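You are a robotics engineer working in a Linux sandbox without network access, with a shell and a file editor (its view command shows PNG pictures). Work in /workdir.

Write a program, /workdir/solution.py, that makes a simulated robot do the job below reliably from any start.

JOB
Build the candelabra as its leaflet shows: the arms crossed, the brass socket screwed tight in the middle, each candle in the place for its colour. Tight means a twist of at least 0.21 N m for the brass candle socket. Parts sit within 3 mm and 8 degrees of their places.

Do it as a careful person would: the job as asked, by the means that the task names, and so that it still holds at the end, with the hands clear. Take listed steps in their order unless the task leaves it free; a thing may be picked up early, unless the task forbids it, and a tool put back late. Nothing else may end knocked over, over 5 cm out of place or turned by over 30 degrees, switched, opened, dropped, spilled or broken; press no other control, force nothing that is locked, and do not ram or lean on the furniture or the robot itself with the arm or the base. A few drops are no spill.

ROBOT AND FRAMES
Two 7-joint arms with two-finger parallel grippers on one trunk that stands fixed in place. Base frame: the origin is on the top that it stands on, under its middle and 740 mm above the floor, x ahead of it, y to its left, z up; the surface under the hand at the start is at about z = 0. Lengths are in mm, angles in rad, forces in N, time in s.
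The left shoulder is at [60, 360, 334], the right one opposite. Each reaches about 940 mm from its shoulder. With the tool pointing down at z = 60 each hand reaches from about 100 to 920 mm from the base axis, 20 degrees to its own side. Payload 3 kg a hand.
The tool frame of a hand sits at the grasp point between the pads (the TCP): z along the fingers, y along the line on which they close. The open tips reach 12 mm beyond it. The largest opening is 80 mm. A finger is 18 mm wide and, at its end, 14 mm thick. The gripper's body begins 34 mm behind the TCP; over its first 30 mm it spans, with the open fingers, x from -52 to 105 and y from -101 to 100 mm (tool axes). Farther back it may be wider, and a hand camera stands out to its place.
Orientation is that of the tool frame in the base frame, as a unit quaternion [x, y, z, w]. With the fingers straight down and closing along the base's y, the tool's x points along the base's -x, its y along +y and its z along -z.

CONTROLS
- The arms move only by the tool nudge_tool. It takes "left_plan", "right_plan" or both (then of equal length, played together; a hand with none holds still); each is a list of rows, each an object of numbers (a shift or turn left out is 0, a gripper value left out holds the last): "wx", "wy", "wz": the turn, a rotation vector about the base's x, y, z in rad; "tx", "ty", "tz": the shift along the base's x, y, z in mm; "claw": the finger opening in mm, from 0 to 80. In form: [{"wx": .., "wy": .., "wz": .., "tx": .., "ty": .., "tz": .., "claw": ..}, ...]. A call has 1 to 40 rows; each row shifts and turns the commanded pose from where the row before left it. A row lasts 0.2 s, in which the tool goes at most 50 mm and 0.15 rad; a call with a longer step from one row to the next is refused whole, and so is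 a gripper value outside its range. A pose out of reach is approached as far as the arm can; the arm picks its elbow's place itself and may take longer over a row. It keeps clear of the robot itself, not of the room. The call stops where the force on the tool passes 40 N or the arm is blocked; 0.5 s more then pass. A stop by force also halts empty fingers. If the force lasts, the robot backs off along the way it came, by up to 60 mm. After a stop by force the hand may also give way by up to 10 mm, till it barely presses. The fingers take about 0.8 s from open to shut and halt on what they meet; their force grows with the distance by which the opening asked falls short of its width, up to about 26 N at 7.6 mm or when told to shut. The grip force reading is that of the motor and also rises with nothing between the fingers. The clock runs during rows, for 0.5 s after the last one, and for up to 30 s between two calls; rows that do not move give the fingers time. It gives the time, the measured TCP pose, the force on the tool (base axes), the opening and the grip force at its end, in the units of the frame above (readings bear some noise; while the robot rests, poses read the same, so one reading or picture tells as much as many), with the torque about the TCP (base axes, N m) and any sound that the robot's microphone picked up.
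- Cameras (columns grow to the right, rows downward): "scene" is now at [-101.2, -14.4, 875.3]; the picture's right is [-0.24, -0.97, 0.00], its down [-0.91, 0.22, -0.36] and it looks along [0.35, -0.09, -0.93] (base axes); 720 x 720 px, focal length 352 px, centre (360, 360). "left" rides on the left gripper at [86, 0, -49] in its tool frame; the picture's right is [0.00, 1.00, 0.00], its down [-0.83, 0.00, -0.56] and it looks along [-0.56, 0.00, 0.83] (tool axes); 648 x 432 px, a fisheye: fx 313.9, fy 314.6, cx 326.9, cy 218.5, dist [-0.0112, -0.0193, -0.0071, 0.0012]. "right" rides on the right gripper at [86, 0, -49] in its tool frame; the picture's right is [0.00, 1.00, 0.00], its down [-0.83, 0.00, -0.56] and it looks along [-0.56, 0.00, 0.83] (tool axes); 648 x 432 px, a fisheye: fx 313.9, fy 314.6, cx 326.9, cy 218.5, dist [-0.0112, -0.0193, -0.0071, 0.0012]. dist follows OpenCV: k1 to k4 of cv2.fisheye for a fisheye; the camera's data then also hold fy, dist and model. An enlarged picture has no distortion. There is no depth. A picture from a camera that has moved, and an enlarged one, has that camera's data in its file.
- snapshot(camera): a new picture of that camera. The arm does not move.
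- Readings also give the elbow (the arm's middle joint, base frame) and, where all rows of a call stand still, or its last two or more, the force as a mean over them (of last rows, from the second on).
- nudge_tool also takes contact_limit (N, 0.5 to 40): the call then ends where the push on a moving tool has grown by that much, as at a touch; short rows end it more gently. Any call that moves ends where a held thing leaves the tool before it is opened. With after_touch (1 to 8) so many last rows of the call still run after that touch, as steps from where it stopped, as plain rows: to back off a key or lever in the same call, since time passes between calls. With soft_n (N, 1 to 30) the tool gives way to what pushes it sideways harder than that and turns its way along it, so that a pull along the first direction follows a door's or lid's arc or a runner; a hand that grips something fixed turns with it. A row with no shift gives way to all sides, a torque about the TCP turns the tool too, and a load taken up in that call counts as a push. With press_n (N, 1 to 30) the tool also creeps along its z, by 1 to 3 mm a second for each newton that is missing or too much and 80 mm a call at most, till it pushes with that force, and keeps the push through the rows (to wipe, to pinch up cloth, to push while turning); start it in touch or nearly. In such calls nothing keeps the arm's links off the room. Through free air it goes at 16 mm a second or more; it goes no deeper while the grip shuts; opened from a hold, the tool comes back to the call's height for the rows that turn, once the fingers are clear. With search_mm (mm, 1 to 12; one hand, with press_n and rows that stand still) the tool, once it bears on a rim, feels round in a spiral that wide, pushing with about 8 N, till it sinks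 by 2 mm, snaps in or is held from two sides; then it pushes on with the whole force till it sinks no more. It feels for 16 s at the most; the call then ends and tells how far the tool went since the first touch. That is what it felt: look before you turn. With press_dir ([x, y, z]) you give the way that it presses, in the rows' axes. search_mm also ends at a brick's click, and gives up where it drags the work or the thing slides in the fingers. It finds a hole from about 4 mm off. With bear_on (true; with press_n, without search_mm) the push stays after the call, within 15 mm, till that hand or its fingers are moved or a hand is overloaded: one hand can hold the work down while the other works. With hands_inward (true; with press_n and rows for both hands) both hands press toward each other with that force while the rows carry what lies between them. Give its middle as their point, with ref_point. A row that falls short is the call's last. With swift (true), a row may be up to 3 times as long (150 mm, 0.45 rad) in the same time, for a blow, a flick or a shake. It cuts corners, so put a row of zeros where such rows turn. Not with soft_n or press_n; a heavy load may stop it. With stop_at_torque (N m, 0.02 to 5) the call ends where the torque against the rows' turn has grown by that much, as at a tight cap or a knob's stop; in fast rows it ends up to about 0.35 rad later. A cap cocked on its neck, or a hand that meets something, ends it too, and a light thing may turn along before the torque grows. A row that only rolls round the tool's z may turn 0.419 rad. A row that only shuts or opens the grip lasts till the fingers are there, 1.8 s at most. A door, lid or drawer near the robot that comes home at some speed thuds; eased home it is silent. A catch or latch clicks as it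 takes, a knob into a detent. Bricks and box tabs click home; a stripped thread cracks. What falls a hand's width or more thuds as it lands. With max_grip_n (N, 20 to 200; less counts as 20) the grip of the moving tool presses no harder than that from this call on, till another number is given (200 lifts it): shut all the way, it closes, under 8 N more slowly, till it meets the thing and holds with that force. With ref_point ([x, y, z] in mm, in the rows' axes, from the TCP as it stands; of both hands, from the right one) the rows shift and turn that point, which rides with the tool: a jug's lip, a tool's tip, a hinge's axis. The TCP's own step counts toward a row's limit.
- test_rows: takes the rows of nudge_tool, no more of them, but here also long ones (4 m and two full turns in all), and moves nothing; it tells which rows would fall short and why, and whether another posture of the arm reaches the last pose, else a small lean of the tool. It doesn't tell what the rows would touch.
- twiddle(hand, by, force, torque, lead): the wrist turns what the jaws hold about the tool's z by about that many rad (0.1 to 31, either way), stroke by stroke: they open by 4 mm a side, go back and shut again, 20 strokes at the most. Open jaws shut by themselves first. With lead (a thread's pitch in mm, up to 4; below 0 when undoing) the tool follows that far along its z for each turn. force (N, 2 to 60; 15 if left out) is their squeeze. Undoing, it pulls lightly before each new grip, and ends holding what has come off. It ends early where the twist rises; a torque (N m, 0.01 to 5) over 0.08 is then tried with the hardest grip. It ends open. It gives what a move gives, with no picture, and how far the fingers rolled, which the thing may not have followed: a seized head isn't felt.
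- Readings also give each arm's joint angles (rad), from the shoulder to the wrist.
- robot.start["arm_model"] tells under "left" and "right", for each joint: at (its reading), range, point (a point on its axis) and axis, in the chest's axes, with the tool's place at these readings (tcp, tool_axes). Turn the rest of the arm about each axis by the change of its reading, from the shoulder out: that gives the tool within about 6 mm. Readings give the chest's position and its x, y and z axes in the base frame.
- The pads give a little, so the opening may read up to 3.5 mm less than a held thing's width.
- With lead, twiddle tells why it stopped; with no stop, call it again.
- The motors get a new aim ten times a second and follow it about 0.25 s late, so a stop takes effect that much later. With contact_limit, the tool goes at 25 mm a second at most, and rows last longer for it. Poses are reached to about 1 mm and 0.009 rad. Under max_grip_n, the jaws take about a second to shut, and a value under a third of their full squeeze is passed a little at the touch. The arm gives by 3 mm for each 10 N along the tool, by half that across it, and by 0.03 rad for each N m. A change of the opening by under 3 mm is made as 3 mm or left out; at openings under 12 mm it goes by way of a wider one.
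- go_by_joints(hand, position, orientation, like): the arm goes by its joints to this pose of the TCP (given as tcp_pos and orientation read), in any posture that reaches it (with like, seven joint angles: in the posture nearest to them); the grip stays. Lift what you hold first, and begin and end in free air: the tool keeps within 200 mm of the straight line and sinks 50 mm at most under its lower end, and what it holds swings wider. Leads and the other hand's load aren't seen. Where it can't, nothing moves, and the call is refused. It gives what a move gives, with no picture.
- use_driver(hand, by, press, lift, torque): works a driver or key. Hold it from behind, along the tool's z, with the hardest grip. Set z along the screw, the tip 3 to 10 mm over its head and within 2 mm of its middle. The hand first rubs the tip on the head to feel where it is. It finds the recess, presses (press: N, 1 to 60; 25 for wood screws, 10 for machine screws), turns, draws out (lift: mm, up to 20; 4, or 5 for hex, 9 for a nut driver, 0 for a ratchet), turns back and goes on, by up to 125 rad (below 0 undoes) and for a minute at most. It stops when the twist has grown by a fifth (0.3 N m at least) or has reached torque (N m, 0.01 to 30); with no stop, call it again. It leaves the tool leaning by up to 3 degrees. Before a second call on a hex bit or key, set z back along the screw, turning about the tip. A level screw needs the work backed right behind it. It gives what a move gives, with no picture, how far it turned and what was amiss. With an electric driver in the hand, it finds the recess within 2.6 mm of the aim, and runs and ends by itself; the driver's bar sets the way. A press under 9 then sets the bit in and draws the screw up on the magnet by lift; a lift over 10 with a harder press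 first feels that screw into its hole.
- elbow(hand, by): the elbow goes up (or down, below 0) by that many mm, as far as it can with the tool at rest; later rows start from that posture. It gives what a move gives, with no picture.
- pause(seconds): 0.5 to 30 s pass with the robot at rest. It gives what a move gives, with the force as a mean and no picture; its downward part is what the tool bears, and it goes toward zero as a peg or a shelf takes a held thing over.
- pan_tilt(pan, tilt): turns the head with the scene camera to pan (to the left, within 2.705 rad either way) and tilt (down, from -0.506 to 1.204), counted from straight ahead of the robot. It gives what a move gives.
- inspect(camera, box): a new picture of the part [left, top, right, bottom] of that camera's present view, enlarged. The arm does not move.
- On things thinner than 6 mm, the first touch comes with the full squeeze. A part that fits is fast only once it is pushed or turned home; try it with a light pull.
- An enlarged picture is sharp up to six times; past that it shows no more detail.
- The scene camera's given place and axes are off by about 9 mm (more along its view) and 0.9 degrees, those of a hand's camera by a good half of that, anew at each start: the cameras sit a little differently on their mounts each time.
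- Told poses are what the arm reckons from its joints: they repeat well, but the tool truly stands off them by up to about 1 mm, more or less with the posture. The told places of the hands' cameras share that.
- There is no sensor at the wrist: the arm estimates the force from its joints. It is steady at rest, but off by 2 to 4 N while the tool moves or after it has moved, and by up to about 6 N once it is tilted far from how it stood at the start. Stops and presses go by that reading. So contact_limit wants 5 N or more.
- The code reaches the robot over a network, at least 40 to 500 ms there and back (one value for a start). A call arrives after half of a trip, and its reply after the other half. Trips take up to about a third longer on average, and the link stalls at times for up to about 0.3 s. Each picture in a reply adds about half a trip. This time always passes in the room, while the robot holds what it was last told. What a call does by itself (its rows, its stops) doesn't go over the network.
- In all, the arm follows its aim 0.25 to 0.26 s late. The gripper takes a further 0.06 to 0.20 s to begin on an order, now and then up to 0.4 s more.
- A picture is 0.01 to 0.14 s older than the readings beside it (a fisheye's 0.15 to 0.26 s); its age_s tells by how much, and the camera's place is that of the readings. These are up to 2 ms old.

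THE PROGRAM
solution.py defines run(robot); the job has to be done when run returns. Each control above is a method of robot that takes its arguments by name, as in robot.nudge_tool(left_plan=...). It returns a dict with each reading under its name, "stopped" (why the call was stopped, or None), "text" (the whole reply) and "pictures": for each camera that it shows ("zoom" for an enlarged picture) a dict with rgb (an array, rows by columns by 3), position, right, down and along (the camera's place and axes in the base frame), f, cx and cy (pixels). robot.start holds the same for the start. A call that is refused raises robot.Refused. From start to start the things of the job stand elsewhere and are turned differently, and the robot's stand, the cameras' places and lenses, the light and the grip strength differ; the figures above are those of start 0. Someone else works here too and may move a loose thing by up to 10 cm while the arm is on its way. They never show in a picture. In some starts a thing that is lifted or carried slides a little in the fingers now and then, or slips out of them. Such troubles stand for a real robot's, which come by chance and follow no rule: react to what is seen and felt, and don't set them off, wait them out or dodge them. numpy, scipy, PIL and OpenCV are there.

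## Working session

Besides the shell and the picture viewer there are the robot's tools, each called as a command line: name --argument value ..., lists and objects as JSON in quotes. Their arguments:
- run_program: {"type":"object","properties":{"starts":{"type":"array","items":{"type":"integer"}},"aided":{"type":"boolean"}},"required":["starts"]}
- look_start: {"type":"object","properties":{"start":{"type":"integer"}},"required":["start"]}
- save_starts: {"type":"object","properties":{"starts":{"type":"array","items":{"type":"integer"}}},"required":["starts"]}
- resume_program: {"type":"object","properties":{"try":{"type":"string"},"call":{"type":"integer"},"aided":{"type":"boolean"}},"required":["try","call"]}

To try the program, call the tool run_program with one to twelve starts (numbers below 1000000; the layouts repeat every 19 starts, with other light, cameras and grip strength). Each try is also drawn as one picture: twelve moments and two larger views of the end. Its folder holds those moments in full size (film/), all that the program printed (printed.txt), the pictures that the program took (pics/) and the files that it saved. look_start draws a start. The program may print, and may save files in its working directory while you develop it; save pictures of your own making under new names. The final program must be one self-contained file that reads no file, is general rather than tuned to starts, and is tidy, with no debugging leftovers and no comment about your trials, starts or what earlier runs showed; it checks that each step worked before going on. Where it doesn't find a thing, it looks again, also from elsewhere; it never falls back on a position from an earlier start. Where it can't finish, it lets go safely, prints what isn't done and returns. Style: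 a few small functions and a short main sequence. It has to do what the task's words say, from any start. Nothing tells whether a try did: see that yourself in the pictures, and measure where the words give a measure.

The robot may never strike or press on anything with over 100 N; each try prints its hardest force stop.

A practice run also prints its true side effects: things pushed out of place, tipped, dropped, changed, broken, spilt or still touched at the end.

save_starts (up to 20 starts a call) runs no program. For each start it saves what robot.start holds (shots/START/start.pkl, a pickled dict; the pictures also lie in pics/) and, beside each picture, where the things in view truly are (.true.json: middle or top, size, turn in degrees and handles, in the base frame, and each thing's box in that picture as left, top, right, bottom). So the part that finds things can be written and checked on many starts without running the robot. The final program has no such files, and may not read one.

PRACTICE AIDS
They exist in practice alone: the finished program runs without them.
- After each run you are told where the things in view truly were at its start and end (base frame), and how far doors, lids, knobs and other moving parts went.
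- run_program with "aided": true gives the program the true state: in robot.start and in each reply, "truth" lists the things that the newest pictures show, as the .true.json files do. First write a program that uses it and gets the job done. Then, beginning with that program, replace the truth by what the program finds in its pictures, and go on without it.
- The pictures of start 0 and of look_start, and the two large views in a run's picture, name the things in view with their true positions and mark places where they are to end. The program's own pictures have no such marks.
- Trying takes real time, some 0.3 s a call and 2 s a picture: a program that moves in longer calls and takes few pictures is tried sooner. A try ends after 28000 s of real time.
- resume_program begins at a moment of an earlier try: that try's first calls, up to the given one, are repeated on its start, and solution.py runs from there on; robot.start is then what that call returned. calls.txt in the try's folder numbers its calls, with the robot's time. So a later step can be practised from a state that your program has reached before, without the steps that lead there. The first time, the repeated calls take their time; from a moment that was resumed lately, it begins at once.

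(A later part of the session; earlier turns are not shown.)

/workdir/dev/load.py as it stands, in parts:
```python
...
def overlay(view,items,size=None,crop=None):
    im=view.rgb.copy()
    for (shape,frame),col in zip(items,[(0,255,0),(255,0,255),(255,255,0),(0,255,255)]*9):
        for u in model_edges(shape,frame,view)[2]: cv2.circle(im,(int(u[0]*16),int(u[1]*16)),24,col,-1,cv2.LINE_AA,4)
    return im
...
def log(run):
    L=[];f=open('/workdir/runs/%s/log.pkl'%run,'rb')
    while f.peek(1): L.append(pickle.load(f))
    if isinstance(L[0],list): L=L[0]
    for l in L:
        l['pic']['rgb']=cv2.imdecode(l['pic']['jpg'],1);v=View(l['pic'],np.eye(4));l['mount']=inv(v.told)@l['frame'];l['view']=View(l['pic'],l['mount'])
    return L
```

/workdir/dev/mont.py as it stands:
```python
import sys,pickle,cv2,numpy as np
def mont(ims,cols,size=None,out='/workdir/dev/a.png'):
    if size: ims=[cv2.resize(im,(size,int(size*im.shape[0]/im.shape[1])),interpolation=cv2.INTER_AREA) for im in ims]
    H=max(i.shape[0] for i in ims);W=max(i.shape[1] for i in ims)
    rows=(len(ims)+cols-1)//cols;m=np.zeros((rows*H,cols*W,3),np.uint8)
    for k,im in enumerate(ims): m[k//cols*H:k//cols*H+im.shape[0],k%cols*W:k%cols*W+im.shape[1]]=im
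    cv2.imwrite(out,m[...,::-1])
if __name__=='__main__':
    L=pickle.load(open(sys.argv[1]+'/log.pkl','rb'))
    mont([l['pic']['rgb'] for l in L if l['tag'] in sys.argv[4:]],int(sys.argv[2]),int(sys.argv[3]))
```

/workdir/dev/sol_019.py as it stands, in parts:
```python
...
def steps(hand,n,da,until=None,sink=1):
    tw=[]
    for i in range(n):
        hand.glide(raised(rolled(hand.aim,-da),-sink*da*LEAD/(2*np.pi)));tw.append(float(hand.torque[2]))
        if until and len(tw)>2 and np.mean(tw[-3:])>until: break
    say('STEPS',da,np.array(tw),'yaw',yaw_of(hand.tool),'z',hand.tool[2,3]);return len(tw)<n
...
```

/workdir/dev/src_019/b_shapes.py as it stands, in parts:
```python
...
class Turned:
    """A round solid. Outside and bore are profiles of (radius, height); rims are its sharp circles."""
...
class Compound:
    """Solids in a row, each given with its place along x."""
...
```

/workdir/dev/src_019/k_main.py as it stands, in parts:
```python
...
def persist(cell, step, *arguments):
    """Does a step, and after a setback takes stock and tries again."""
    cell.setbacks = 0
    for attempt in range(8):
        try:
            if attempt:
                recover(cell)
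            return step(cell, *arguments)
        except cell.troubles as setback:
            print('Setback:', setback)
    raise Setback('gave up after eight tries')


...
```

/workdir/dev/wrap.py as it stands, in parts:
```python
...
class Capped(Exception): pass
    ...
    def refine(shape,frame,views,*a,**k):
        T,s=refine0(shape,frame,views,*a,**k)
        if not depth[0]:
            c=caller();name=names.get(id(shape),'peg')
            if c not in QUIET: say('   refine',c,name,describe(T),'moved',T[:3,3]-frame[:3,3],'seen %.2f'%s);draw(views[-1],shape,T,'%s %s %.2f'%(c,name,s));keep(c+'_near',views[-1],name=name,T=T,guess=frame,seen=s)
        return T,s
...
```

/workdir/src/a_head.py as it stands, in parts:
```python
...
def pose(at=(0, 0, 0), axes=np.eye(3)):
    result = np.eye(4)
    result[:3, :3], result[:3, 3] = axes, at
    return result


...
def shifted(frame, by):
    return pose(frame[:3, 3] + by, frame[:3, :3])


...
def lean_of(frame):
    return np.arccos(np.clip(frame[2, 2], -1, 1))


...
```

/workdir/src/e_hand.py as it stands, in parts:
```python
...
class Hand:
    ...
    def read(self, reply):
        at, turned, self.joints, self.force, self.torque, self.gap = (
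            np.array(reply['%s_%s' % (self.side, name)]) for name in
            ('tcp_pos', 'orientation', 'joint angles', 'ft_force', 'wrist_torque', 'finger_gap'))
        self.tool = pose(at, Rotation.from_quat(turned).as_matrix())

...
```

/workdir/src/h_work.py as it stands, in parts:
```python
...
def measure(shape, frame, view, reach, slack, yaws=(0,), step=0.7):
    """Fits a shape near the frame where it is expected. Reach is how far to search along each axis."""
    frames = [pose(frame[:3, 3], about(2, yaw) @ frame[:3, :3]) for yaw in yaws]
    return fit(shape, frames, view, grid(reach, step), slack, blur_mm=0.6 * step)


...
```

```bash
cd /workdir; cat dev/s dev/w; for k in 38 39 40 41 42 43 44 45 46 47 48 49; do echo "== $k"; grep -E "PRINT|INJECT|DRAG|TOPPLE" runs/021_start$k/log.txt | cut -c1-110 | awk '{k=$0; sub(/^[^|]*\|/,"",k); if(k==p){c++} else {if(c)print "      x"c; print; c=0}; p=k} END{if(c)print "      x"c}'; done
```

```text
#!/bin/bash
# s run [from to]: story of a run
awk -v a=${2:-0} -v b=${3:-99999} '$1+0>=a && $1+0<=b' /workdir/runs/$1/log.txt | grep "PRINT\|FILL\|TAKE\|SCREW\|rehearse\|Error\|INJECT\|search_mm" | sed 's/  */ /g; s/\[ /[/g; s/ \]/]/g; s/^ \?\([0-9]*\) [0-9.]*|/\1/; s/ lean 0.000//; s/PRINT Setback:/!!/; s/ cost / /; s/\(\.\)[0-9][0-9]\?\([] ]\)/\2/g; s/\.\([] ]\)/\1/g' | cut -c1-${4:-95}
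#!/bin/bash
# w run from to [width] : very compact log
awk -v a=${2:-0} -v b=${3:-99999} '$1+0>=a && $1+0<=b' /workdir/runs/$1/log.txt | grep -v "blob\|tint\|candles_in" | sed 's/ T \[[^]]*\]//; s/  */ /g; s/\[ /[/g; s/ \]/]/g; s/position=//; s/contact_limit/cl/; s/rows=[0-9]* //; s/ -\?0\. -\?0\. -\?0\.\]/]/; s/by=\[0 0 0 0 0 0\] //; s/stopped in row/row/; s/^ \?\([0-9]*\) [0-9.]*|/\1/; s/nudge //; s/ yaw -\?0.000//; s/ lean 0.000//; s/ pic [0-9]*//; s/,//g; s/go_by_joints/go/; s/ (left hand)//; s/ (right hand)//' | cut -c1-${4:-170}
== 38
 108  134.0| INJECT flip
 120  158.3| PRINT Setback: the drip pan is not where it was
      x1
 778 1152.0| PRINT Setback: the red candle is not where it was
      x11
1016 1463.1| PRINT Not done (gave up after twelve tries): red candle, cream candle, cream candle, orange candl
== 39
 187  236.1| DRAG brass socket
 715  978.5| PRINT Setback: the red candle is not where it was
      x6
 936 1219.2| PRINT Setback: the cream candle is not where it was
      x1
1031 1318.9| PRINT Setback: the orange candle is not where it was
      x1
1100 1413.3| PRINT Setback: could not tell how the arms are turned
1163 1482.9| PRINT Setback: the orange candle is not where it was
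== 40
 108  142.6| INJECT flip
 133  205.8| INJECT done
 167  271.9| PRINT Setback: the drip pan is not where it was
      x1
 311  506.9| PRINT Setback: the long arm slipped out of the fingers
 724 1253.6| PRINT Setback: the place for the silver socket is not where it was
 853 1440.4| PRINT Setback: the red candle is not where it was
      x3
1002 1676.2| PRINT Setback: the red candle slipped out of the fingers
1049 1751.3| PRINT Setback: the red candle is not where it was
      x2
1185 1975.0| PRINT Setback: the red candle slipped out of the fingers
1245 2064.6| PRINT Setback: the red candle is not where it was
1310 2174.0| PRINT Setback: the red candle is not in its place
== 41
 108  145.7| DRAG long arm
 120  191.5| PRINT Setback: the long arm is not where it was
 369  603.7| PRINT Setback: the brass collar slipped out of the fingers
 687 1201.7| PRINT Setback: the silver socket slipped out of the fingers
 758 1318.1| PRINT Setback: the silver socket is not in its place
      x8
== 42
 307  426.2| PRINT Setback: the brass collar slipped out of the fingers
 806 1189.6| PRINT Setback: the red candle is not where it was
      x11
1045 1482.5| PRINT Not done (gave up after twelve tries): red candle, cream candle, cream candle, orange candl
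== 43
 130  194.0| INJECT flip
 168  263.7| INJECT done
 197  320.7| PRINT Setback: the brass socket is not where it was
 611 1026.8| PRINT Setback: the drip pan slipped out of the fingers
 768 1260.2| PRINT Setback: the silver socket slipped out of the fingers
      x1
 945 1534.8| PRINT Setback: the red candle is not where it was
      x11
1341 2157.1| PRINT Not done (gave up after twelve tries): red candle, cream candle, cream candle, orange candl
== 44
 159  227.3| PRINT Setback: the drip pan is not where it was
      x2
 372  521.8| PRINT Setback: the brass collar slipped out of the fingers
 628  939.8| PRINT Setback: the drip pan slipped out of the fingers
 778 1130.5| PRINT Setback: the red candle is not where it was
      x11
1194 1688.4| PRINT Not done (gave up after twelve tries): red candle, cream candle, cream candle, orange candl
== 45
 155  219.4| PRINT Setback: the short arm slipped out of the fingers
 734 1089.1| PRINT Setback: the red candle is not where it was
      x1
 806 1169.1| PRINT Setback: the cream candle is not where it was
      x4
 968 1359.3| PRINT Setback: the orange candle is not where it was
      x1
== 46
 142  180.3| PRINT Setback: the long bead is not where it was
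 355  522.4| PRINT Setback: the short arm is not where it was
 495  684.8| PRINT Setback: the brass socket is not in its place
 613  911.7| PRINT Setback: the left arm did not get through
 697 1010.7| PRINT Setback: the right arm did not get through
 869 1205.2| PRINT Setback: the red candle is not where it was
      x5
== 47
 357  445.8| PRINT Setback: the brass socket slipped out of the fingers
 699  928.5| PRINT Setback: the red candle is not where it was
      x11
1095 1502.5| PRINT Not done (gave up after twelve tries): red candle, cream candle, cream candle, orange candl
== 48
 156  207.3| PRINT Setback: the drip pan is not where it was
 182  229.3| PRINT Setback: the fingers did not get around the drip pan
 226  288.2| PRINT Setback: the drip pan is not where it was
      x3
 423  547.5| DRAG drip pan
 433  573.7| PRINT Setback: the drip pan is not where it was
 470  613.9| PRINT Setback: the fingers did not get around the drip pan
 578  775.3| PRINT Setback: the drip pan is not where it was
 590  788.4| DRAG drip pan
      x1
 633  875.1| PRINT Setback: the drip pan is not where it was
 659  895.8| PRINT Setback: the fingers did not get around the drip pan
 699  949.8| PRINT Setback: the drip pan is not where it was
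 699  949.8| PRINT Not done (gave up after twelve tries): long bead, long arm, round bead, short arm, brass co
== 49
 137  184.3| DRAG brass socket
 137  184.3| PRINT Setback: no way to move the brass socket
 314  425.3| DRAG brass socket
 314  425.3| PRINT Setback: no way to move the brass socket
 324  436.0| DRAG brass socket
 324  436.0| PRINT Setback: no way to move the brass socket
 333  446.1| DRAG brass socket
 333  446.1| PRINT Setback: no way to move the brass socket
 342  458.9| DRAG brass socket
 342  458.9| PRINT Setback: no way to move the brass socket
 411  556.1| DRAG brass socket
 411  556.1| PRINT Setback: no way to move the brass socket
 420  566.9| DRAG brass socket
 420  566.9| PRINT Setback: no way to move the brass socket
 429  581.2| DRAG brass socket
 429  581.2| PRINT Setback: no way to move the brass socket
 438  592.0| DRAG brass socket
 438  592.0| PRINT Setback: no way to move the brass socket
 487  658.5| PRINT Setback: the drip pan is not where it was
 514  702.0| DRAG brass socket
 514  702.0| PRINT Setback: no way to move the brass socket
 523  711.8| DRAG brass socket
 523  711.8| PRINT Setback: no way to move the brass socket
 532  723.7| DRAG brass socket
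 532  723.7| PRINT Setback: no way to move the brass socket
 532  723.7| PRINT Not done (gave up after twelve tries): brass socket, drip pan, drip pan, drip pan, drip pan
```

View /workdir/runs/021_start45/film.png

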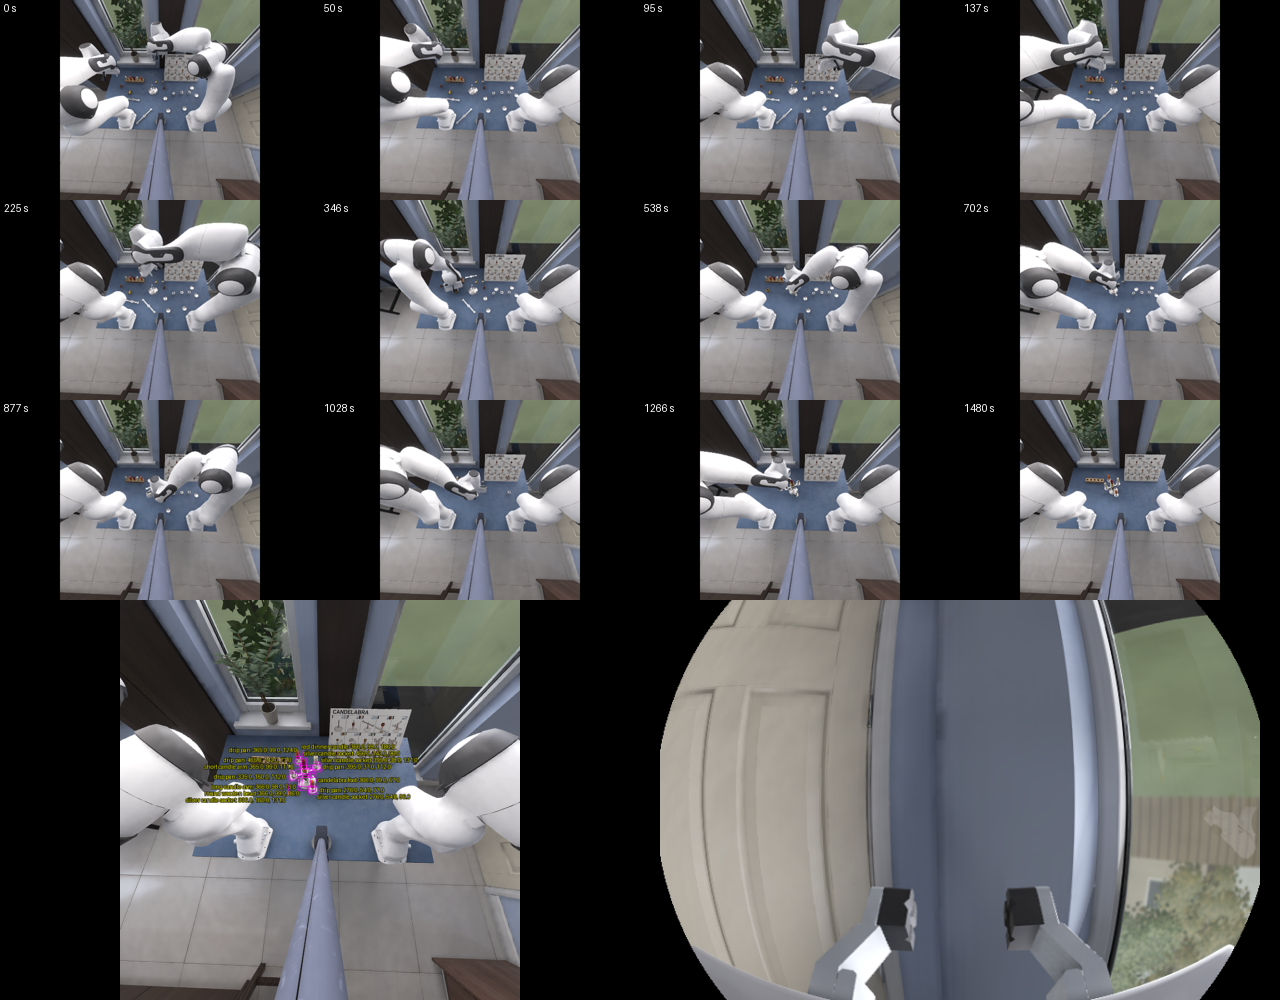

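```bash
cd /workdir/dev; cat load.py t20.py; grep -h "fit locate \(RED\|CREAM\|ORANGE\)" ../runs/021_start{38,39,45,47}/log.txt | sed 's/  */ /g' | cut -c1-140 | awk 'NR%3==0'
```

```text
import glob,sys,pickle,numpy as np,cv2,types
sys.path.insert(0,'/workdir/dev')
from mont import mont
np.set_printoptions(suppress=True,precision=2,linewidth=170)
for f in sorted(glob.glob('/workdir/src/*.py')): exec(compile(open(f).read(),f,'exec'),globals())
def overlay(view,items,size=None,crop=None):
    im=view.rgb.copy()
    for (shape,frame),col in zip(items,[(0,255,0),(255,0,255),(255,255,0),(0,255,255)]*9):
        for u in model_edges(shape,frame,view)[2]: cv2.circle(im,(int(u[0]*16),int(u[1]*16)),24,col,-1,cv2.LINE_AA,4)
    return im
def mountof(m): return pose(m[:3],turn(m[3:]))
def log(run):
    L=[];f=open('/workdir/runs/%s/log.pkl'%run,'rb')
    while f.peek(1): L.append(pickle.load(f))
    if isinstance(L[0],list): L=L[0]
    for l in L:
        l['pic']['rgb']=cv2.imdecode(l['pic']['jpg'],1);v=View(l['pic'],np.eye(4));l['mount']=inv(v.told)@l['frame'];l['view']=View(l['pic'],l['mount'])
    return L
from load import *
import json
def pic(run,name):
    p=json.load(open('/workdir/runs/%s/pics/%s.json'%(run,name)));p['rgb']=cv2.imread('/workdir/runs/%s/pics/%s.png'%(run,name))[...,::-1].copy();return p
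if __name__=='__main__':
  print(open('/workdir/runs/017_start12/pics/013_zoom.json').read()[:600])
class H:
    def __init__(s,z): s.z=z
    def look(s,*a): return s.z
def pairs(run):
    names=sorted(os.path.basename(f)[:-4] for f in glob.glob('/workdir/runs/%s/pics/*.png'%run))
    ov=None
    for n in names[3:]:
        if n.endswith('zoom'): yield ov,n
        else: ov=n
import os
 821 1203.7| fit locate ORANGE pic 821 [452.48 149.95 4.29] yaw 1.440 lean 0.000 moved [ 0.58 0.53 -0.43] seen 0.35
 886 1287.7| fit locate ORANGE pic 886 [453.81 150.65 4.99] yaw 1.440 lean 0.000 moved [ 2.36 1.59 -0. ] seen 0.40
 949 1375.2| fit locate ORANGE pic 949 [452.14 150.58 4.96] yaw 1.440 lean 0.000 moved [ 0.84 1.64 -0.09] seen 0.34
1016 1463.1| fit locate ORANGE pic 1016 [452.57 148.31 4.87] yaw 1.440 lean 0.000 moved [ 0.1 -1.05 -0.02] seen 0.38
 762 1027.8| fit locate ORANGE pic 762 [419.41 508.63 4.77] yaw 1.509 lean 0.000 moved [-2.19 -1.93 -0.04] seen 0.38
 866 1143.5| fit locate ORANGE pic 866 [421.99 509.04 4.49] yaw 1.509 lean 0.000 moved [ 1.58 -2.19 -0.04] seen 0.39
 936 1219.2| fit locate ORANGE pic 936 [426.21 602.25 4.43] yaw 1.507 lean 0.000 moved [-0.03 -0.58 -0.32] seen 0.37
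1006 1291.2| fit locate ORANGE pic 1006 [426.39 603.07 3.98] yaw 1.508 lean 0.000 moved [-0.67 0.87 -0.35] seen 0.52
1139 1458.1| fit locate ORANGE pic 1139 [424.47 555.45 4.74] yaw 1.511 lean 0.000 moved [ 2.38 -0.68 -0.04] seen 0.43
 734 1089.1| fit locate ORANGE pic 734 [501.52 341.26 4.86] yaw 1.544 lean 0.000 moved [1.91 2.53 0.01] seen 0.36
 806 1169.1| fit locate ORANGE pic 806 [503.01 432.52 4.66] yaw 1.545 lean 0.000 moved [ 0.75 2.22 -0.02] seen 0.42
 873 1247.1| fit locate ORANGE pic 873 [499.42 291.4 4.47] yaw 1.544 lean 0.000 moved [ 0.76 -2.1 -0.11] seen 0.43
 943 1329.8| fit locate ORANGE pic 943 [502.81 429.73 4.6 ] yaw 1.544 lean 0.000 moved [ 0.37 -0.39 -0.05] seen 0.46
1013 1410.5| fit locate ORANGE pic 1013 [503.13 385.09 4.62] yaw 1.544 lean 0.000 moved [1.79 1.3 0.01] seen 0.46
 737 980.1| fit locate ORANGE pic 737 [348.32 256.44 5.04] yaw 1.583 lean 0.000 moved [-0.58 1.4 -0.02] seen 0.38
 847 1134.7| fit locate ORANGE pic 847 [350.95 253.06 5.08] yaw 1.583 lean 0.000 moved [ 1.85 -1.95 0.01] seen 0.42
 949 1288.1| fit locate ORANGE pic 949 [349.53 255.43 4.94] yaw 1.583 lean 0.000 moved [-0.02 0.65 -0.01] seen 0.38
1057 1449.6| fit locate ORANGE pic 1057 [350.52 256.32 4.99] yaw 1.583 lean 0.000 moved [ 1.41 1.42 -0.04] seen 0.39
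```

```bash
cd /workdir/dev; cat mont.py; cat > t31.py <<'E'
from load import *
ims=[]
for run in('021_start38','021_start45','021_start47'):
    L=[l for l in log(run) if l['tag']=='locate' and l['name']=='ORANGE']
    for l in L[:4:3]: ims.append(overlay(l['view'],[(TAPER,l['T'])]))
mont(ims,3,480)
E
python t31.py
```

```text
import sys,pickle,cv2,numpy as np
def mont(ims,cols,size=None,out='/workdir/dev/a.png'):
    if size: ims=[cv2.resize(im,(size,int(size*im.shape[0]/im.shape[1])),interpolation=cv2.INTER_AREA) for im in ims]
    H=max(i.shape[0] for i in ims);W=max(i.shape[1] for i in ims)
    rows=(len(ims)+cols-1)//cols;m=np.zeros((rows*H,cols*W,3),np.uint8)
    for k,im in enumerate(ims): m[k//cols*H:k//cols*H+im.shape[0],k%cols*W:k%cols*W+im.shape[1]]=im
    cv2.imwrite(out,m[...,::-1])
if __name__=='__main__':
    L=pickle.load(open(sys.argv[1]+'/log.pkl','rb'))
    mont([l['pic']['rgb'] for l in L if l['tag'] in sys.argv[4:]],int(sys.argv[2]),int(sys.argv[3]))
```

View /workdir/dev/a.png

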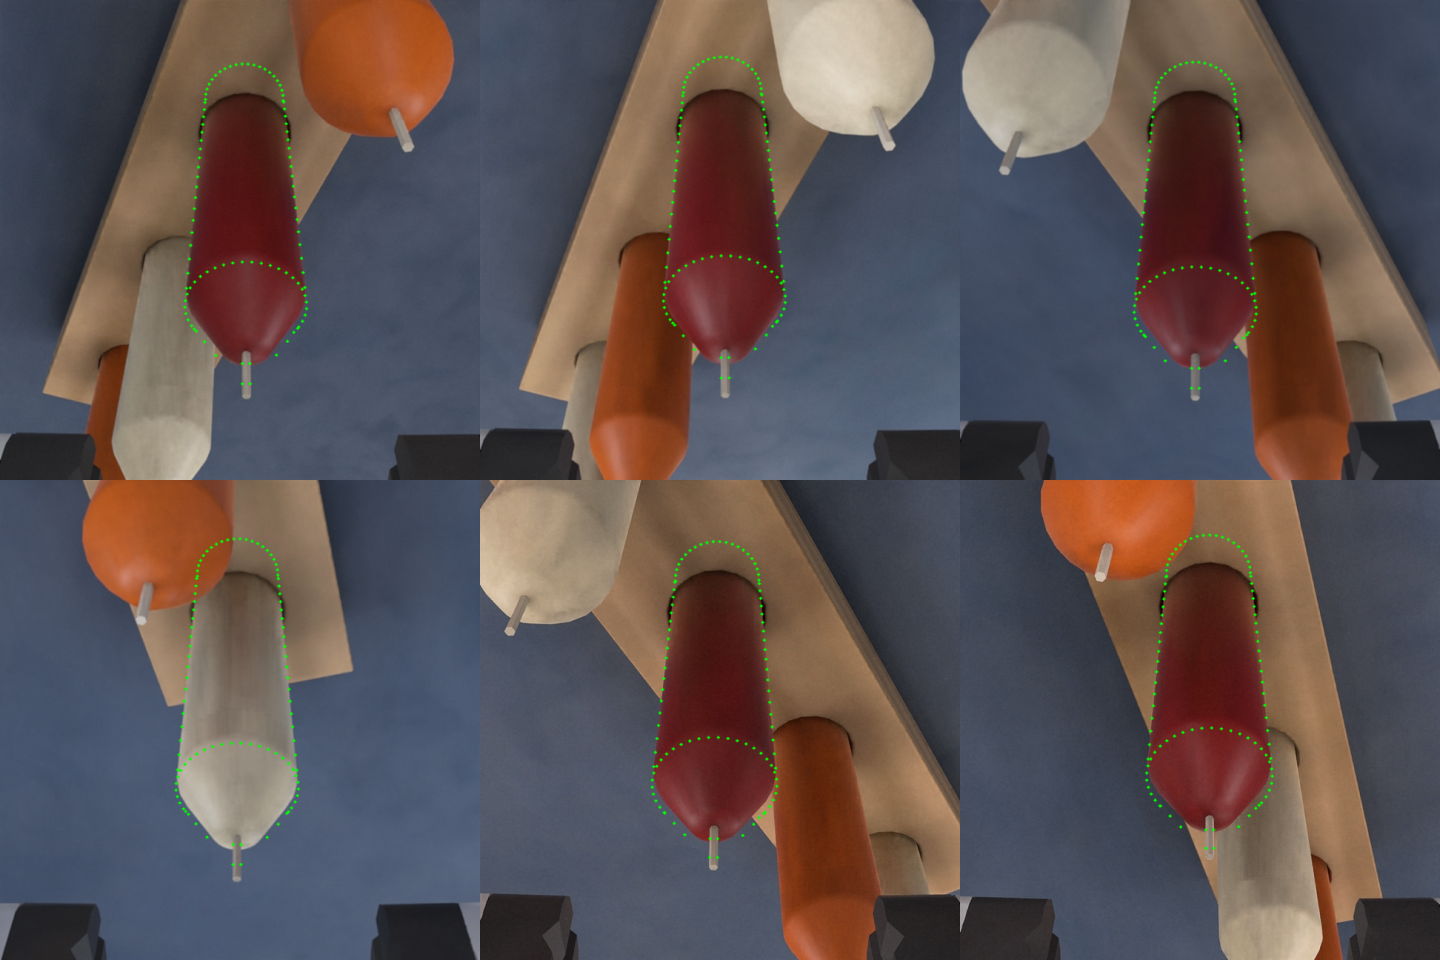

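```bash
cd /workdir/dev; cat > t31.py <<'E'
from load import *
ims=[]
for run in('021_start45',):
    L=log(run)
    for tag in('measure_hold','sighted'):
        M=[l for l in L if l['tag']==tag and l['name']=='ORANGE']
        print(tag,[round(l['seen'],2) for l in M])
        for l in M[:5:2]: ims.append(overlay(l['view'],[(TAPER,l['T'])]))
mont(ims,3,480)
E
python t31.py; ./w 021_start45 760 800 150
```

```text
measure_hold [np.float64(0.56), np.float64(0.57), np.float64(0.62), np.float64(0.64), np.float64(0.62)]
sighted [np.float64(0.43), np.float64(0.42), np.float64(0.44), np.float64(0.44), np.float64(0.44)]
761 go_by l [364.51 97.7 206.9] -> [364.0 97.5 206.4] F [0.3 -1.1 1.1] gap 40.0 0.1 q [0.67 -0.23 0.05 2.69 0.02 0.68 0.78] 
763 fit orient_arm LONG_ARM [365.23 97.81 63.94] yaw 0.461 moved [0.72 0.11 0.04] seen 0.53
764 fit orient_arm SHORT_ARM [365.13 96.59 98.78] yaw 1.997 moved [0.62 -1.1 -0.12] seen 0.53
764 FILL 15 red candle
766 go_by l [361.36 170.38 369.59] -> [361.2 171.0 369.7] F [-1.1 0.6 -0.4] gap 40.0 0.0 q [0.61 -0.54 -0.18 2.49 0.23 1.35 1.06] 
770 go_by l [330.06 451.31 369.59] -> [329.7 451.5 369.4] F [0.8 -0.1 -0.2] gap 40.0 0.0 q [-0.31 -0.79 -0.18 2.66 0.19 1.42 1.11] 
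773 fit fit_foot peg [527.63 328.17 -11.09] lean 0.021 moved [24.87 -8.88 -11.09] seen 0.11
778 TAKE left red candle cost 1.5 at [499.21 338.19] -> [364.51 97.7 140.9]
779 go_by l [499.21 338.19 124.71] -> [498.7 337.7 124.2] F [1.0 2.5 -0.5] gap 40.0 0.0 q [0.06 0.09 -0.01 2.6 0.01 0.45 1.61] 
781 fit locate ORANGE [500.07 341.51 4.72] yaw 1.545 moved [0.86 3.33 0.01] seen 0.43
782 l by=[0.86 3.33 -27.99] -> [500.1 341.5 96.7] F [0.1 2.0 1.5] gap 40.0 0.0 
783 l cl=10 by=[0. 0. -22.] -> [499.3 342.1 74.8] F [2.4 1.4 -0.7] gap 40.0 0.1 
784 l claw=0.0 -> [499.3 342.1 74.7] F [2.5 1.4 -0.7] gap 19.8 22.5 
785 l by=[0. 0. 45.] -> [499.4 341.4 119.2] F [0.6 1.3 -0.8] gap 19.8 23.0 
786 go_by l [499.7 340.91 229.34] -> [500.0 340.7 229.2] F [-0.9 0.3 -0.5] gap 19.8 23.4 q [0.06 -0.17 -0.02 2.55 0. 0.75 1.61] 
787 go_by l [364.51 97.7 307.9] -> [363.7 97.7 307.4] F [0.8 0.3 -1.7] gap 19.8 23.1 q [0.69 -0.42 0.02 2.57 0. 0.99 0.65] 
789 fit measure_peg BRASS_SOCKET [365.14 98.35 122.71] yaw 0.439 moved [0.63 0.66 -0.19] seen 0.72
790 l by=[1.27 1.39 -47.02] -> [364.9 99.3 260.9] F [0.3 1.4 -0.4] gap 19.8 22.9 
791 fit measure_hold ORANGE [363.54 98.05 190.04] yaw -0.082 lean 0.008 moved [-0.39 -0.48 -0.64] seen 0.56
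792 refine measure_peg BRASS_SOCKET [365.12 98.28 122.64] yaw 0.439 lean 0.001 moved [-0.03 -0.07 -0.07] seen 0.50
793 l by=[0.46 -0.19 -20.61 0.01 0. 0.] -> [365.6 98.9 239.9] F [-0.3 1.0 -2.2] gap 19.8 22.7 
794 l cl=14 by=[0. 0. -28.5] -> [367.3 98.4 212.3] F [3.7 -0.4 0.0] gap 19.8 23.0 
795 l claw=33.0 -> [366.1 98.5 211.2] F [1.1 1.1 -0.6] gap 33.0 0.2 
796 l by=[0. 0. 52.] -> [365.9 98.7 263.5] F [-0.4 0.9 1.1] gap 33.0 0.1 
797 fit sighted ORANGE [366.54 98.25 137.82] yaw 0.439 lean 0.022 moved [1.43 -0.06 -3.08] seen 0.43
797 FILL 16 cream candle
```

View /workdir/dev/a.png

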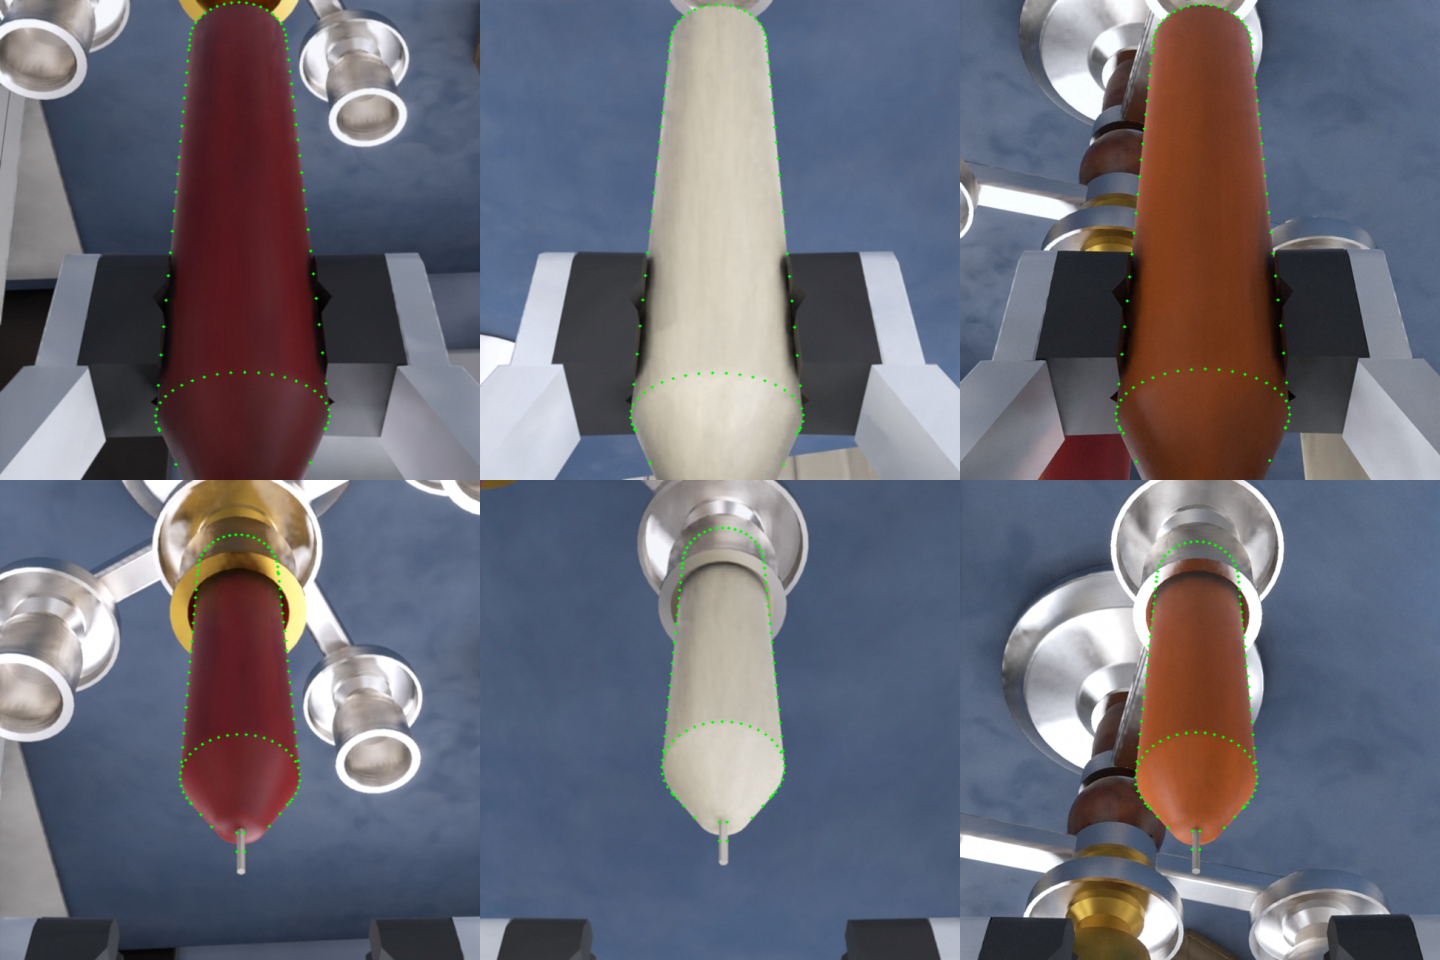

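```bash
cd /workdir/dev; cat > t32.py <<'E'
from load import *
truth={38:(452,149),45:(500,339),47:(350,255),39:(420,511),46:(345,203),44:(450,150),42:(411,82),43:(464,109)}
V=[]
for k,xy in truth.items():
    L=log('021_start%d'%k)
    M=[l for l in L if l['tag']=='locate' and l['name']=='ORANGE' and norm(l['T'][:2,3]-xy)<6]
    V+=[(l['view'],pose((*xy,5))) for l in M[:4:2]]
    V+=[(l['view'],l['guess']) for l in L if l['tag']=='sighted' and l['name']=='ORANGE' and k!=40][:3]
    del L
pickle.dump([(v.rgb,v.__dict__,f) for v,f in V][:0],open('/tmp/x.pkl','wb'))
def shape(R,zs,rt,rw,zw,zt=90):
    return Compound((Turned([(R,0),(R,zs)],[(R,0)]),0),(Turned([(R,zs),(rt,zt)],[(rt,zt)]),0),(Turned([(rw,zt),(rw,zw)],[(rw,zw)]),0))
def score(p,show=False):
    s=shape(*p);R=[refine(s,f,[v],(1,1,.2,0.005,0.005,0),coarse=(1.5,1.2)) for v,f in V]
    if show:
        for (T,w),(v,f) in zip(R,V): print((v.frame[:3,:3].T@(T-f)[:3,3]),round(w,2))
        mont([overlay(v,[(s,T)]) for (T,w),(v,f) in list(zip(R,V))[::4]][:6],3,480)
    return np.mean([w for T,w in R])
p=np.array([10.5,76,3.2,0.6,97.5,90]);steps=np.array([.15,1,.4,.12,.7,.5]);best=score(p)
for it in range(5):
    for i in range(6):
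        for sg in(1,-1):
            while True:
                q=p.copy();q[i]+=sg*steps[i];s=score(q)
                if s>best+1e-4: best,p=s,q
                else: break
    print(p,best);steps*=.7
score(p,True)
E
time python t32.py
```

```text
[11.1 76.   3.2  0.6 97.5 90. ] 0.44514046981002264
[11.1 76.   3.2  0.6 97.5 90. ] 0.44514046981002264
[11.1  76.    3.2   0.66 97.5  90.  ] 0.44758137705519785
[11.1  76.    3.2   0.62 97.5  89.83] 0.45454009131866996
[11.1  76.    3.2   0.62 97.5  89.83] 0.45454009131866996
[ 0.61 -0.34 -0.21] 0.49
[0.12 0.73 0.45] 0.5
[-0.13  0.43  0.26] 0.47
[0.01 0.3  0.19] 0.5
[-0.19  0.33  0.19] 0.55
[ 0.54 -0.21 -0.13] 0.42
[ 0.23 -0.57 -0.34] 0.48
[ 0.17 -0.21 -0.13] 0.51
[ 0.51 -0.27 -0.15] 0.5
[-0.86  0.2   0.11] 0.49
[0.58 0.31 0.19] 0.46
[-0.05  0.31  0.19] 0.39
[-0.07  0.61  0.38] 0.5
[-0.55  0.58  0.36] 0.52
[-0.14  1.11  0.68] 0.51
[ 0.09 -0.51 -0.33] 0.24
[-0.45  0.21  0.11] 0.47
[-0.12 -0.05 -0.05] 0.54
[-0.35  0.02  0.02] 0.47
[-0.45  0.1   0.08] 0.24
[ 0.03 -0.22 -0.12] 0.45
[-0.72  0.35  0.24] 0.51
[ 0.26 -1.03 -0.68] 0.26
[-0.09  0.26  0.18] 0.45
[-0.11 -0.15 -0.09] 0.45
real	0m35.969s
user	0m35.594s
sys	0m0.375s
```

View /workdir/dev/a.png

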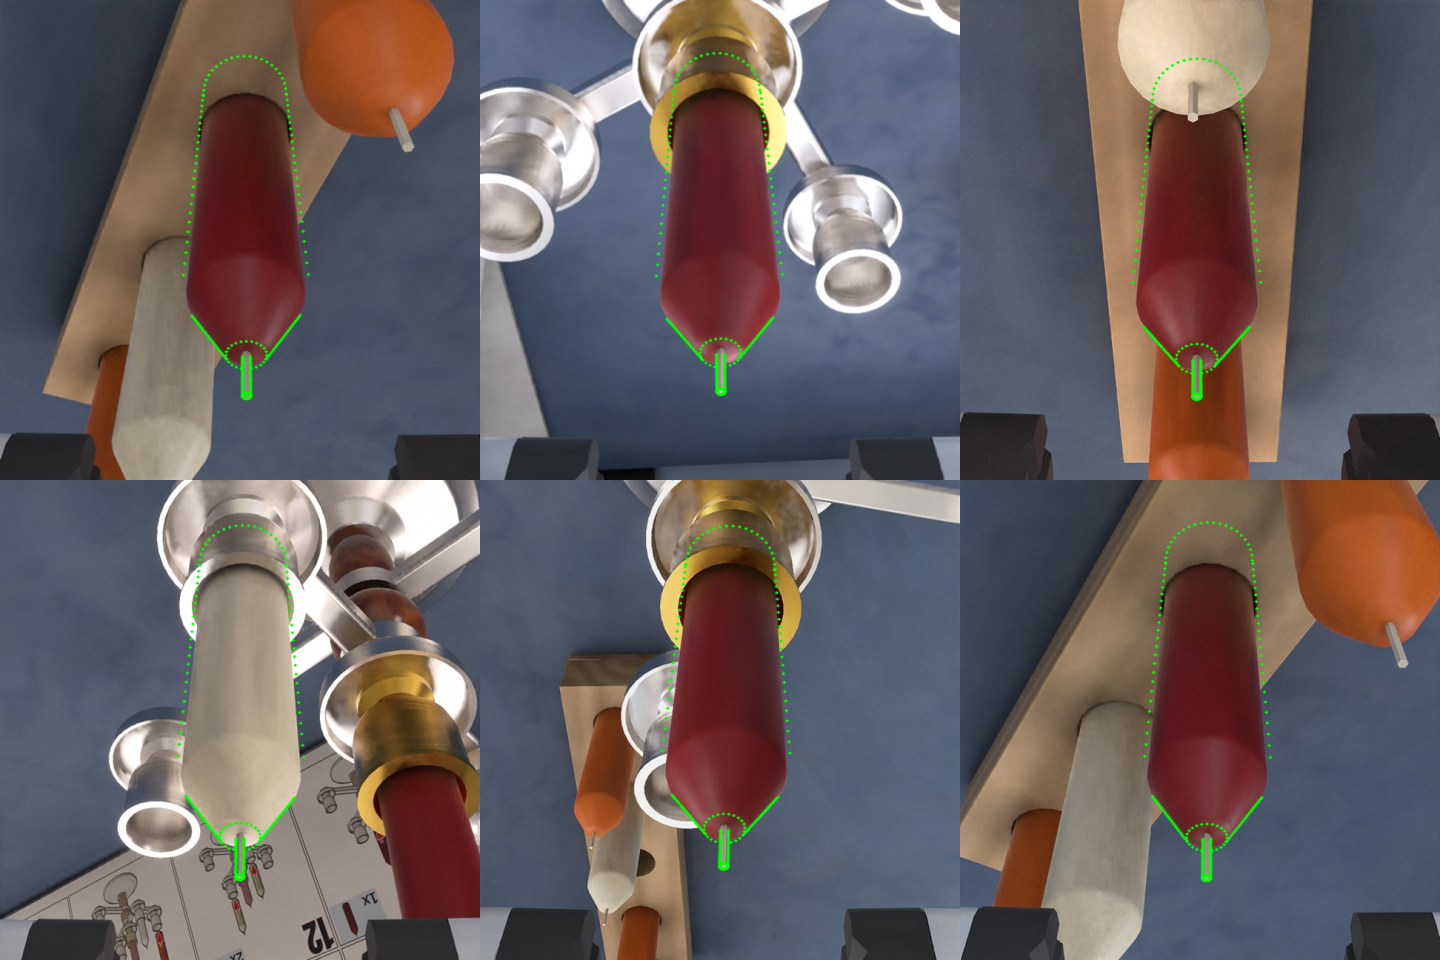

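```bash
cd /workdir/dev; python - <<'E'
s=open('t32.py').read()
a=s.index("def shape");b=s.index("def score")
s=s[:a]+'''def shape(R0,R1,zs,rm,rt,rw,zw,zt):
    zm=(zs+zt)/2
    return Compound((Turned([(R0,0),(R1,zs)],[(R0,0)]),0),(Turned([(R1,zs),(rm,zm),(rt,zt)],[(rt,zt)]),0),(Turned([(rw,zt),(rw,zw)],[(rw,zw)]),0))
'''+s[b:]
s=s.replace("p=np.array([10.5,76,3.2,0.6,97.5,90]);steps=np.array([.15,1,.4,.12,.7,.5])","p=np.array([10.5,10.4,77,7.2,3.2,0.62,97.5,90]);steps=np.array([.15,.15,1,.3,.4,.12,.7,.5])").replace("range(6)","range(8)")
s=s.replace("mont([overlay(v,[(s,T)]) for (T,w),(v,f) in list(zip(R,V))[::4]][:6],3,480)","mont([overlay(v,[(s,T)])[300:,150:-150] for (T,w),(v,f) in list(zip(R,V))[::4]][:3],3)")
s=s.replace("        for (T,w),(v,f) in zip(R,V): print((v.frame[:3,:3].T@(T-f)[:3,3]),round(w,2))\n","        print(np.round([w for T,w in R],2),np.mean([v.frame[:3,:3].T@(T-f)[:3,3] for (T,w),(v,f) in zip(R,V)],0))\n")
open('t32.py','w').write(s)
E
time python t32.py
```

```text
[10.2  10.4  76.    7.2   3.2   0.62 97.5  90.  ] 0.4948807108066656
[10.2  10.29 76.    7.2   3.2   0.62 97.5  90.  ] 0.49631399520398745
[10.27 10.29 76.    7.2   3.    0.62 97.5  90.  ] 0.5081426368782086
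[10.32 10.29 76.34  7.1   3.    0.62 97.5  90.  ] 0.5221509872303812
[10.36 10.33 76.82  6.95  3.    0.62 97.5  90.  ] 0.5453339805180435
[0.58 0.54 0.56 0.6  0.6  0.56 0.59 0.61 0.62 0.62 0.57 0.52 0.56 0.59 0.55 0.23 0.62 0.64 0.57 0.55 0.53 0.6  0.21 0.51 0.52] [0.05 0.24 0.17]
real	0m49.153s
user	0m48.594s
sys	0m0.414s
```

View /workdir/dev/a.png

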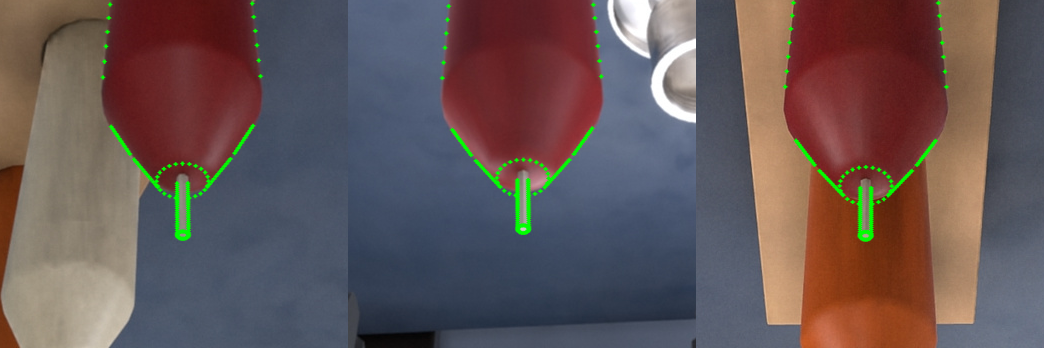

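```bash
cd /workdir/dev; python - <<'E'
s=open('t32.py').read()
a=s.index("def shape");b=s.index("def score");c=s.index("p=np.array([10.5,10.4")
s=s[:a]+'''def shape(R,zs,rt,rw,zw,zt=90):
    return Compound((Turned([(R,0),(R,zs)],[(R,0)]),0),(Turned([(R,zs),(rt,zt)],[(rt,zt)]),0),(Turned([(rw,zt),(rw,zw)],[(rw,zw)]),0))
'''+s[b:c]+'''
from scipy.optimize import minimize
p0=np.array([10.4,78,3,.62,97.5]);st=np.array([.1,.7,.3,.1,.5])
r=minimize(lambda x:-score(p0+x*st),np.zeros(5),method='Nelder-Mead',options=dict(initial_simplex=np.vstack([np.zeros(5),np.eye(5)]),maxfev=110))
p=p0+r.x*st;print(p,score(p0),score(p,True))
s=shape(*p)
for v,f in V:
    T,w=measure(s,shifted(f,(4,-5,0)),v,(13,13,0),(3,3,.5,0,0,0));T2,w2=measure(s,shifted(f,(0,0,0)),v,(4,4,5),(1,1,3,.03,.03,0))
    print((T-f)[:3,3],round(w,2),(T2-f)[:3,3],round(lean_of(T2),3),round(w2,2))
'''
open('t32.py','w').write(s)
E
time python t32.py
```

```text
[0.62 0.62 0.6  0.62 0.63 0.58 0.65 0.67 0.65 0.65 0.61 0.53 0.63 0.63 0.6  0.24 0.65 0.68 0.61 0.6  0.58 0.66 0.58 0.56 0.58] [ 0.09 -0.16 -0.11]
[10.25 77.91  3.34  0.63 97.87] 0.468656780582664 0.6014067311390824
[ 0.25  0.95 -0.04] 0.63 [ 0.14  1.46 -0.2 ] 0.008 0.63
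[0.22 0.42 0.  ] 0.59 [0.19 0.78 0.28] 0.008 0.63
[ 0.31  0.15 -0.16] 0.6 [ 0.57  0.56 -0.59] 0.0 0.62
[ 0.03  0.18 -0.1 ] 0.63 [ 0.02 -0.04 -0.47] 0.008 0.64
[ 0.26 -0.07 -0.16] 0.63 [ 0.58 -0.01 -0.55] 0.002 0.64
[0.88 0.76 0.12] 0.59 [0.82 0.46 0.34] 0.006 0.61
[0.78 1.2  0.03] 0.64 [0.75 0.91 0.35] 0.008 0.66
[-0.61 -0.57  0.03] 0.67 [-0.61 -0.62  0.07] 0.0 0.66
[-0.54 -0.65 -0.15] 0.65 [-0.6  -0.66 -0.25] 0.002 0.66
[ 0.59 -0.64  0.08] 0.64 [ 0.47 -0.85  0.06] 0.003 0.63
[ 0.66 -0.34  0.02] 0.6 [ 0.35 -0.8  -0.18] 0.003 0.6
[-0.05 -0.17 -0.01] 0.54 [-0.14  0.01 -0.17] 0.005 0.54
[ 0.32 -0.04  0.03] 0.62 [ 1.04 -0.61 -0.06] 0.009 0.6
[-0.33 -0.42  0.23] 0.62 [-0.23 -0.47  0.48] 0.005 0.65
[-0.15  0.75  0.29] 0.61 [0.   0.16 0.76] 0.001 0.64
[-0.21  1.1   0.27] 0.66 [-0.59  0.7   0.58] 0.002 0.67
[-0.12 -0.04  0.15] 0.65 [-0.16 -0.33  0.13] 0.004 0.65
[ 0.21 -0.72  0.23] 0.69 [ 0.21 -0.99  0.51] 0.0 0.69
[ 0.59 -0.57  0.28] 0.61 [ 0.7  -1.03  0.57] 0.002 0.63
[0.18 1.36 0.05] 0.6 [ 0.39  1.62 -0.22] 0.001 0.61
[-0.28  0.6  -0.05] 0.57 [-0.55  0.99 -0.22] 0.007 0.59
[ 0.43 -0.49  0.06] 0.65 [ 0.8  -0.22 -0.14] 0.003 0.65
[ 0.65 -0.78 -0.1 ] 0.56 [ 0.79 -0.83 -0.25] 0.003 0.59
[ 0.02 -0.07 -0.09] 0.56 [-0.09 -0.01 -0.56] 0.008 0.57
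[ 0.07 -0.74  0.01] 0.54 [-0.14 -0.81 -0.09] 0.004 0.59
real	0m57.771s
user	0m56.999s
sys	0m0.692s
```

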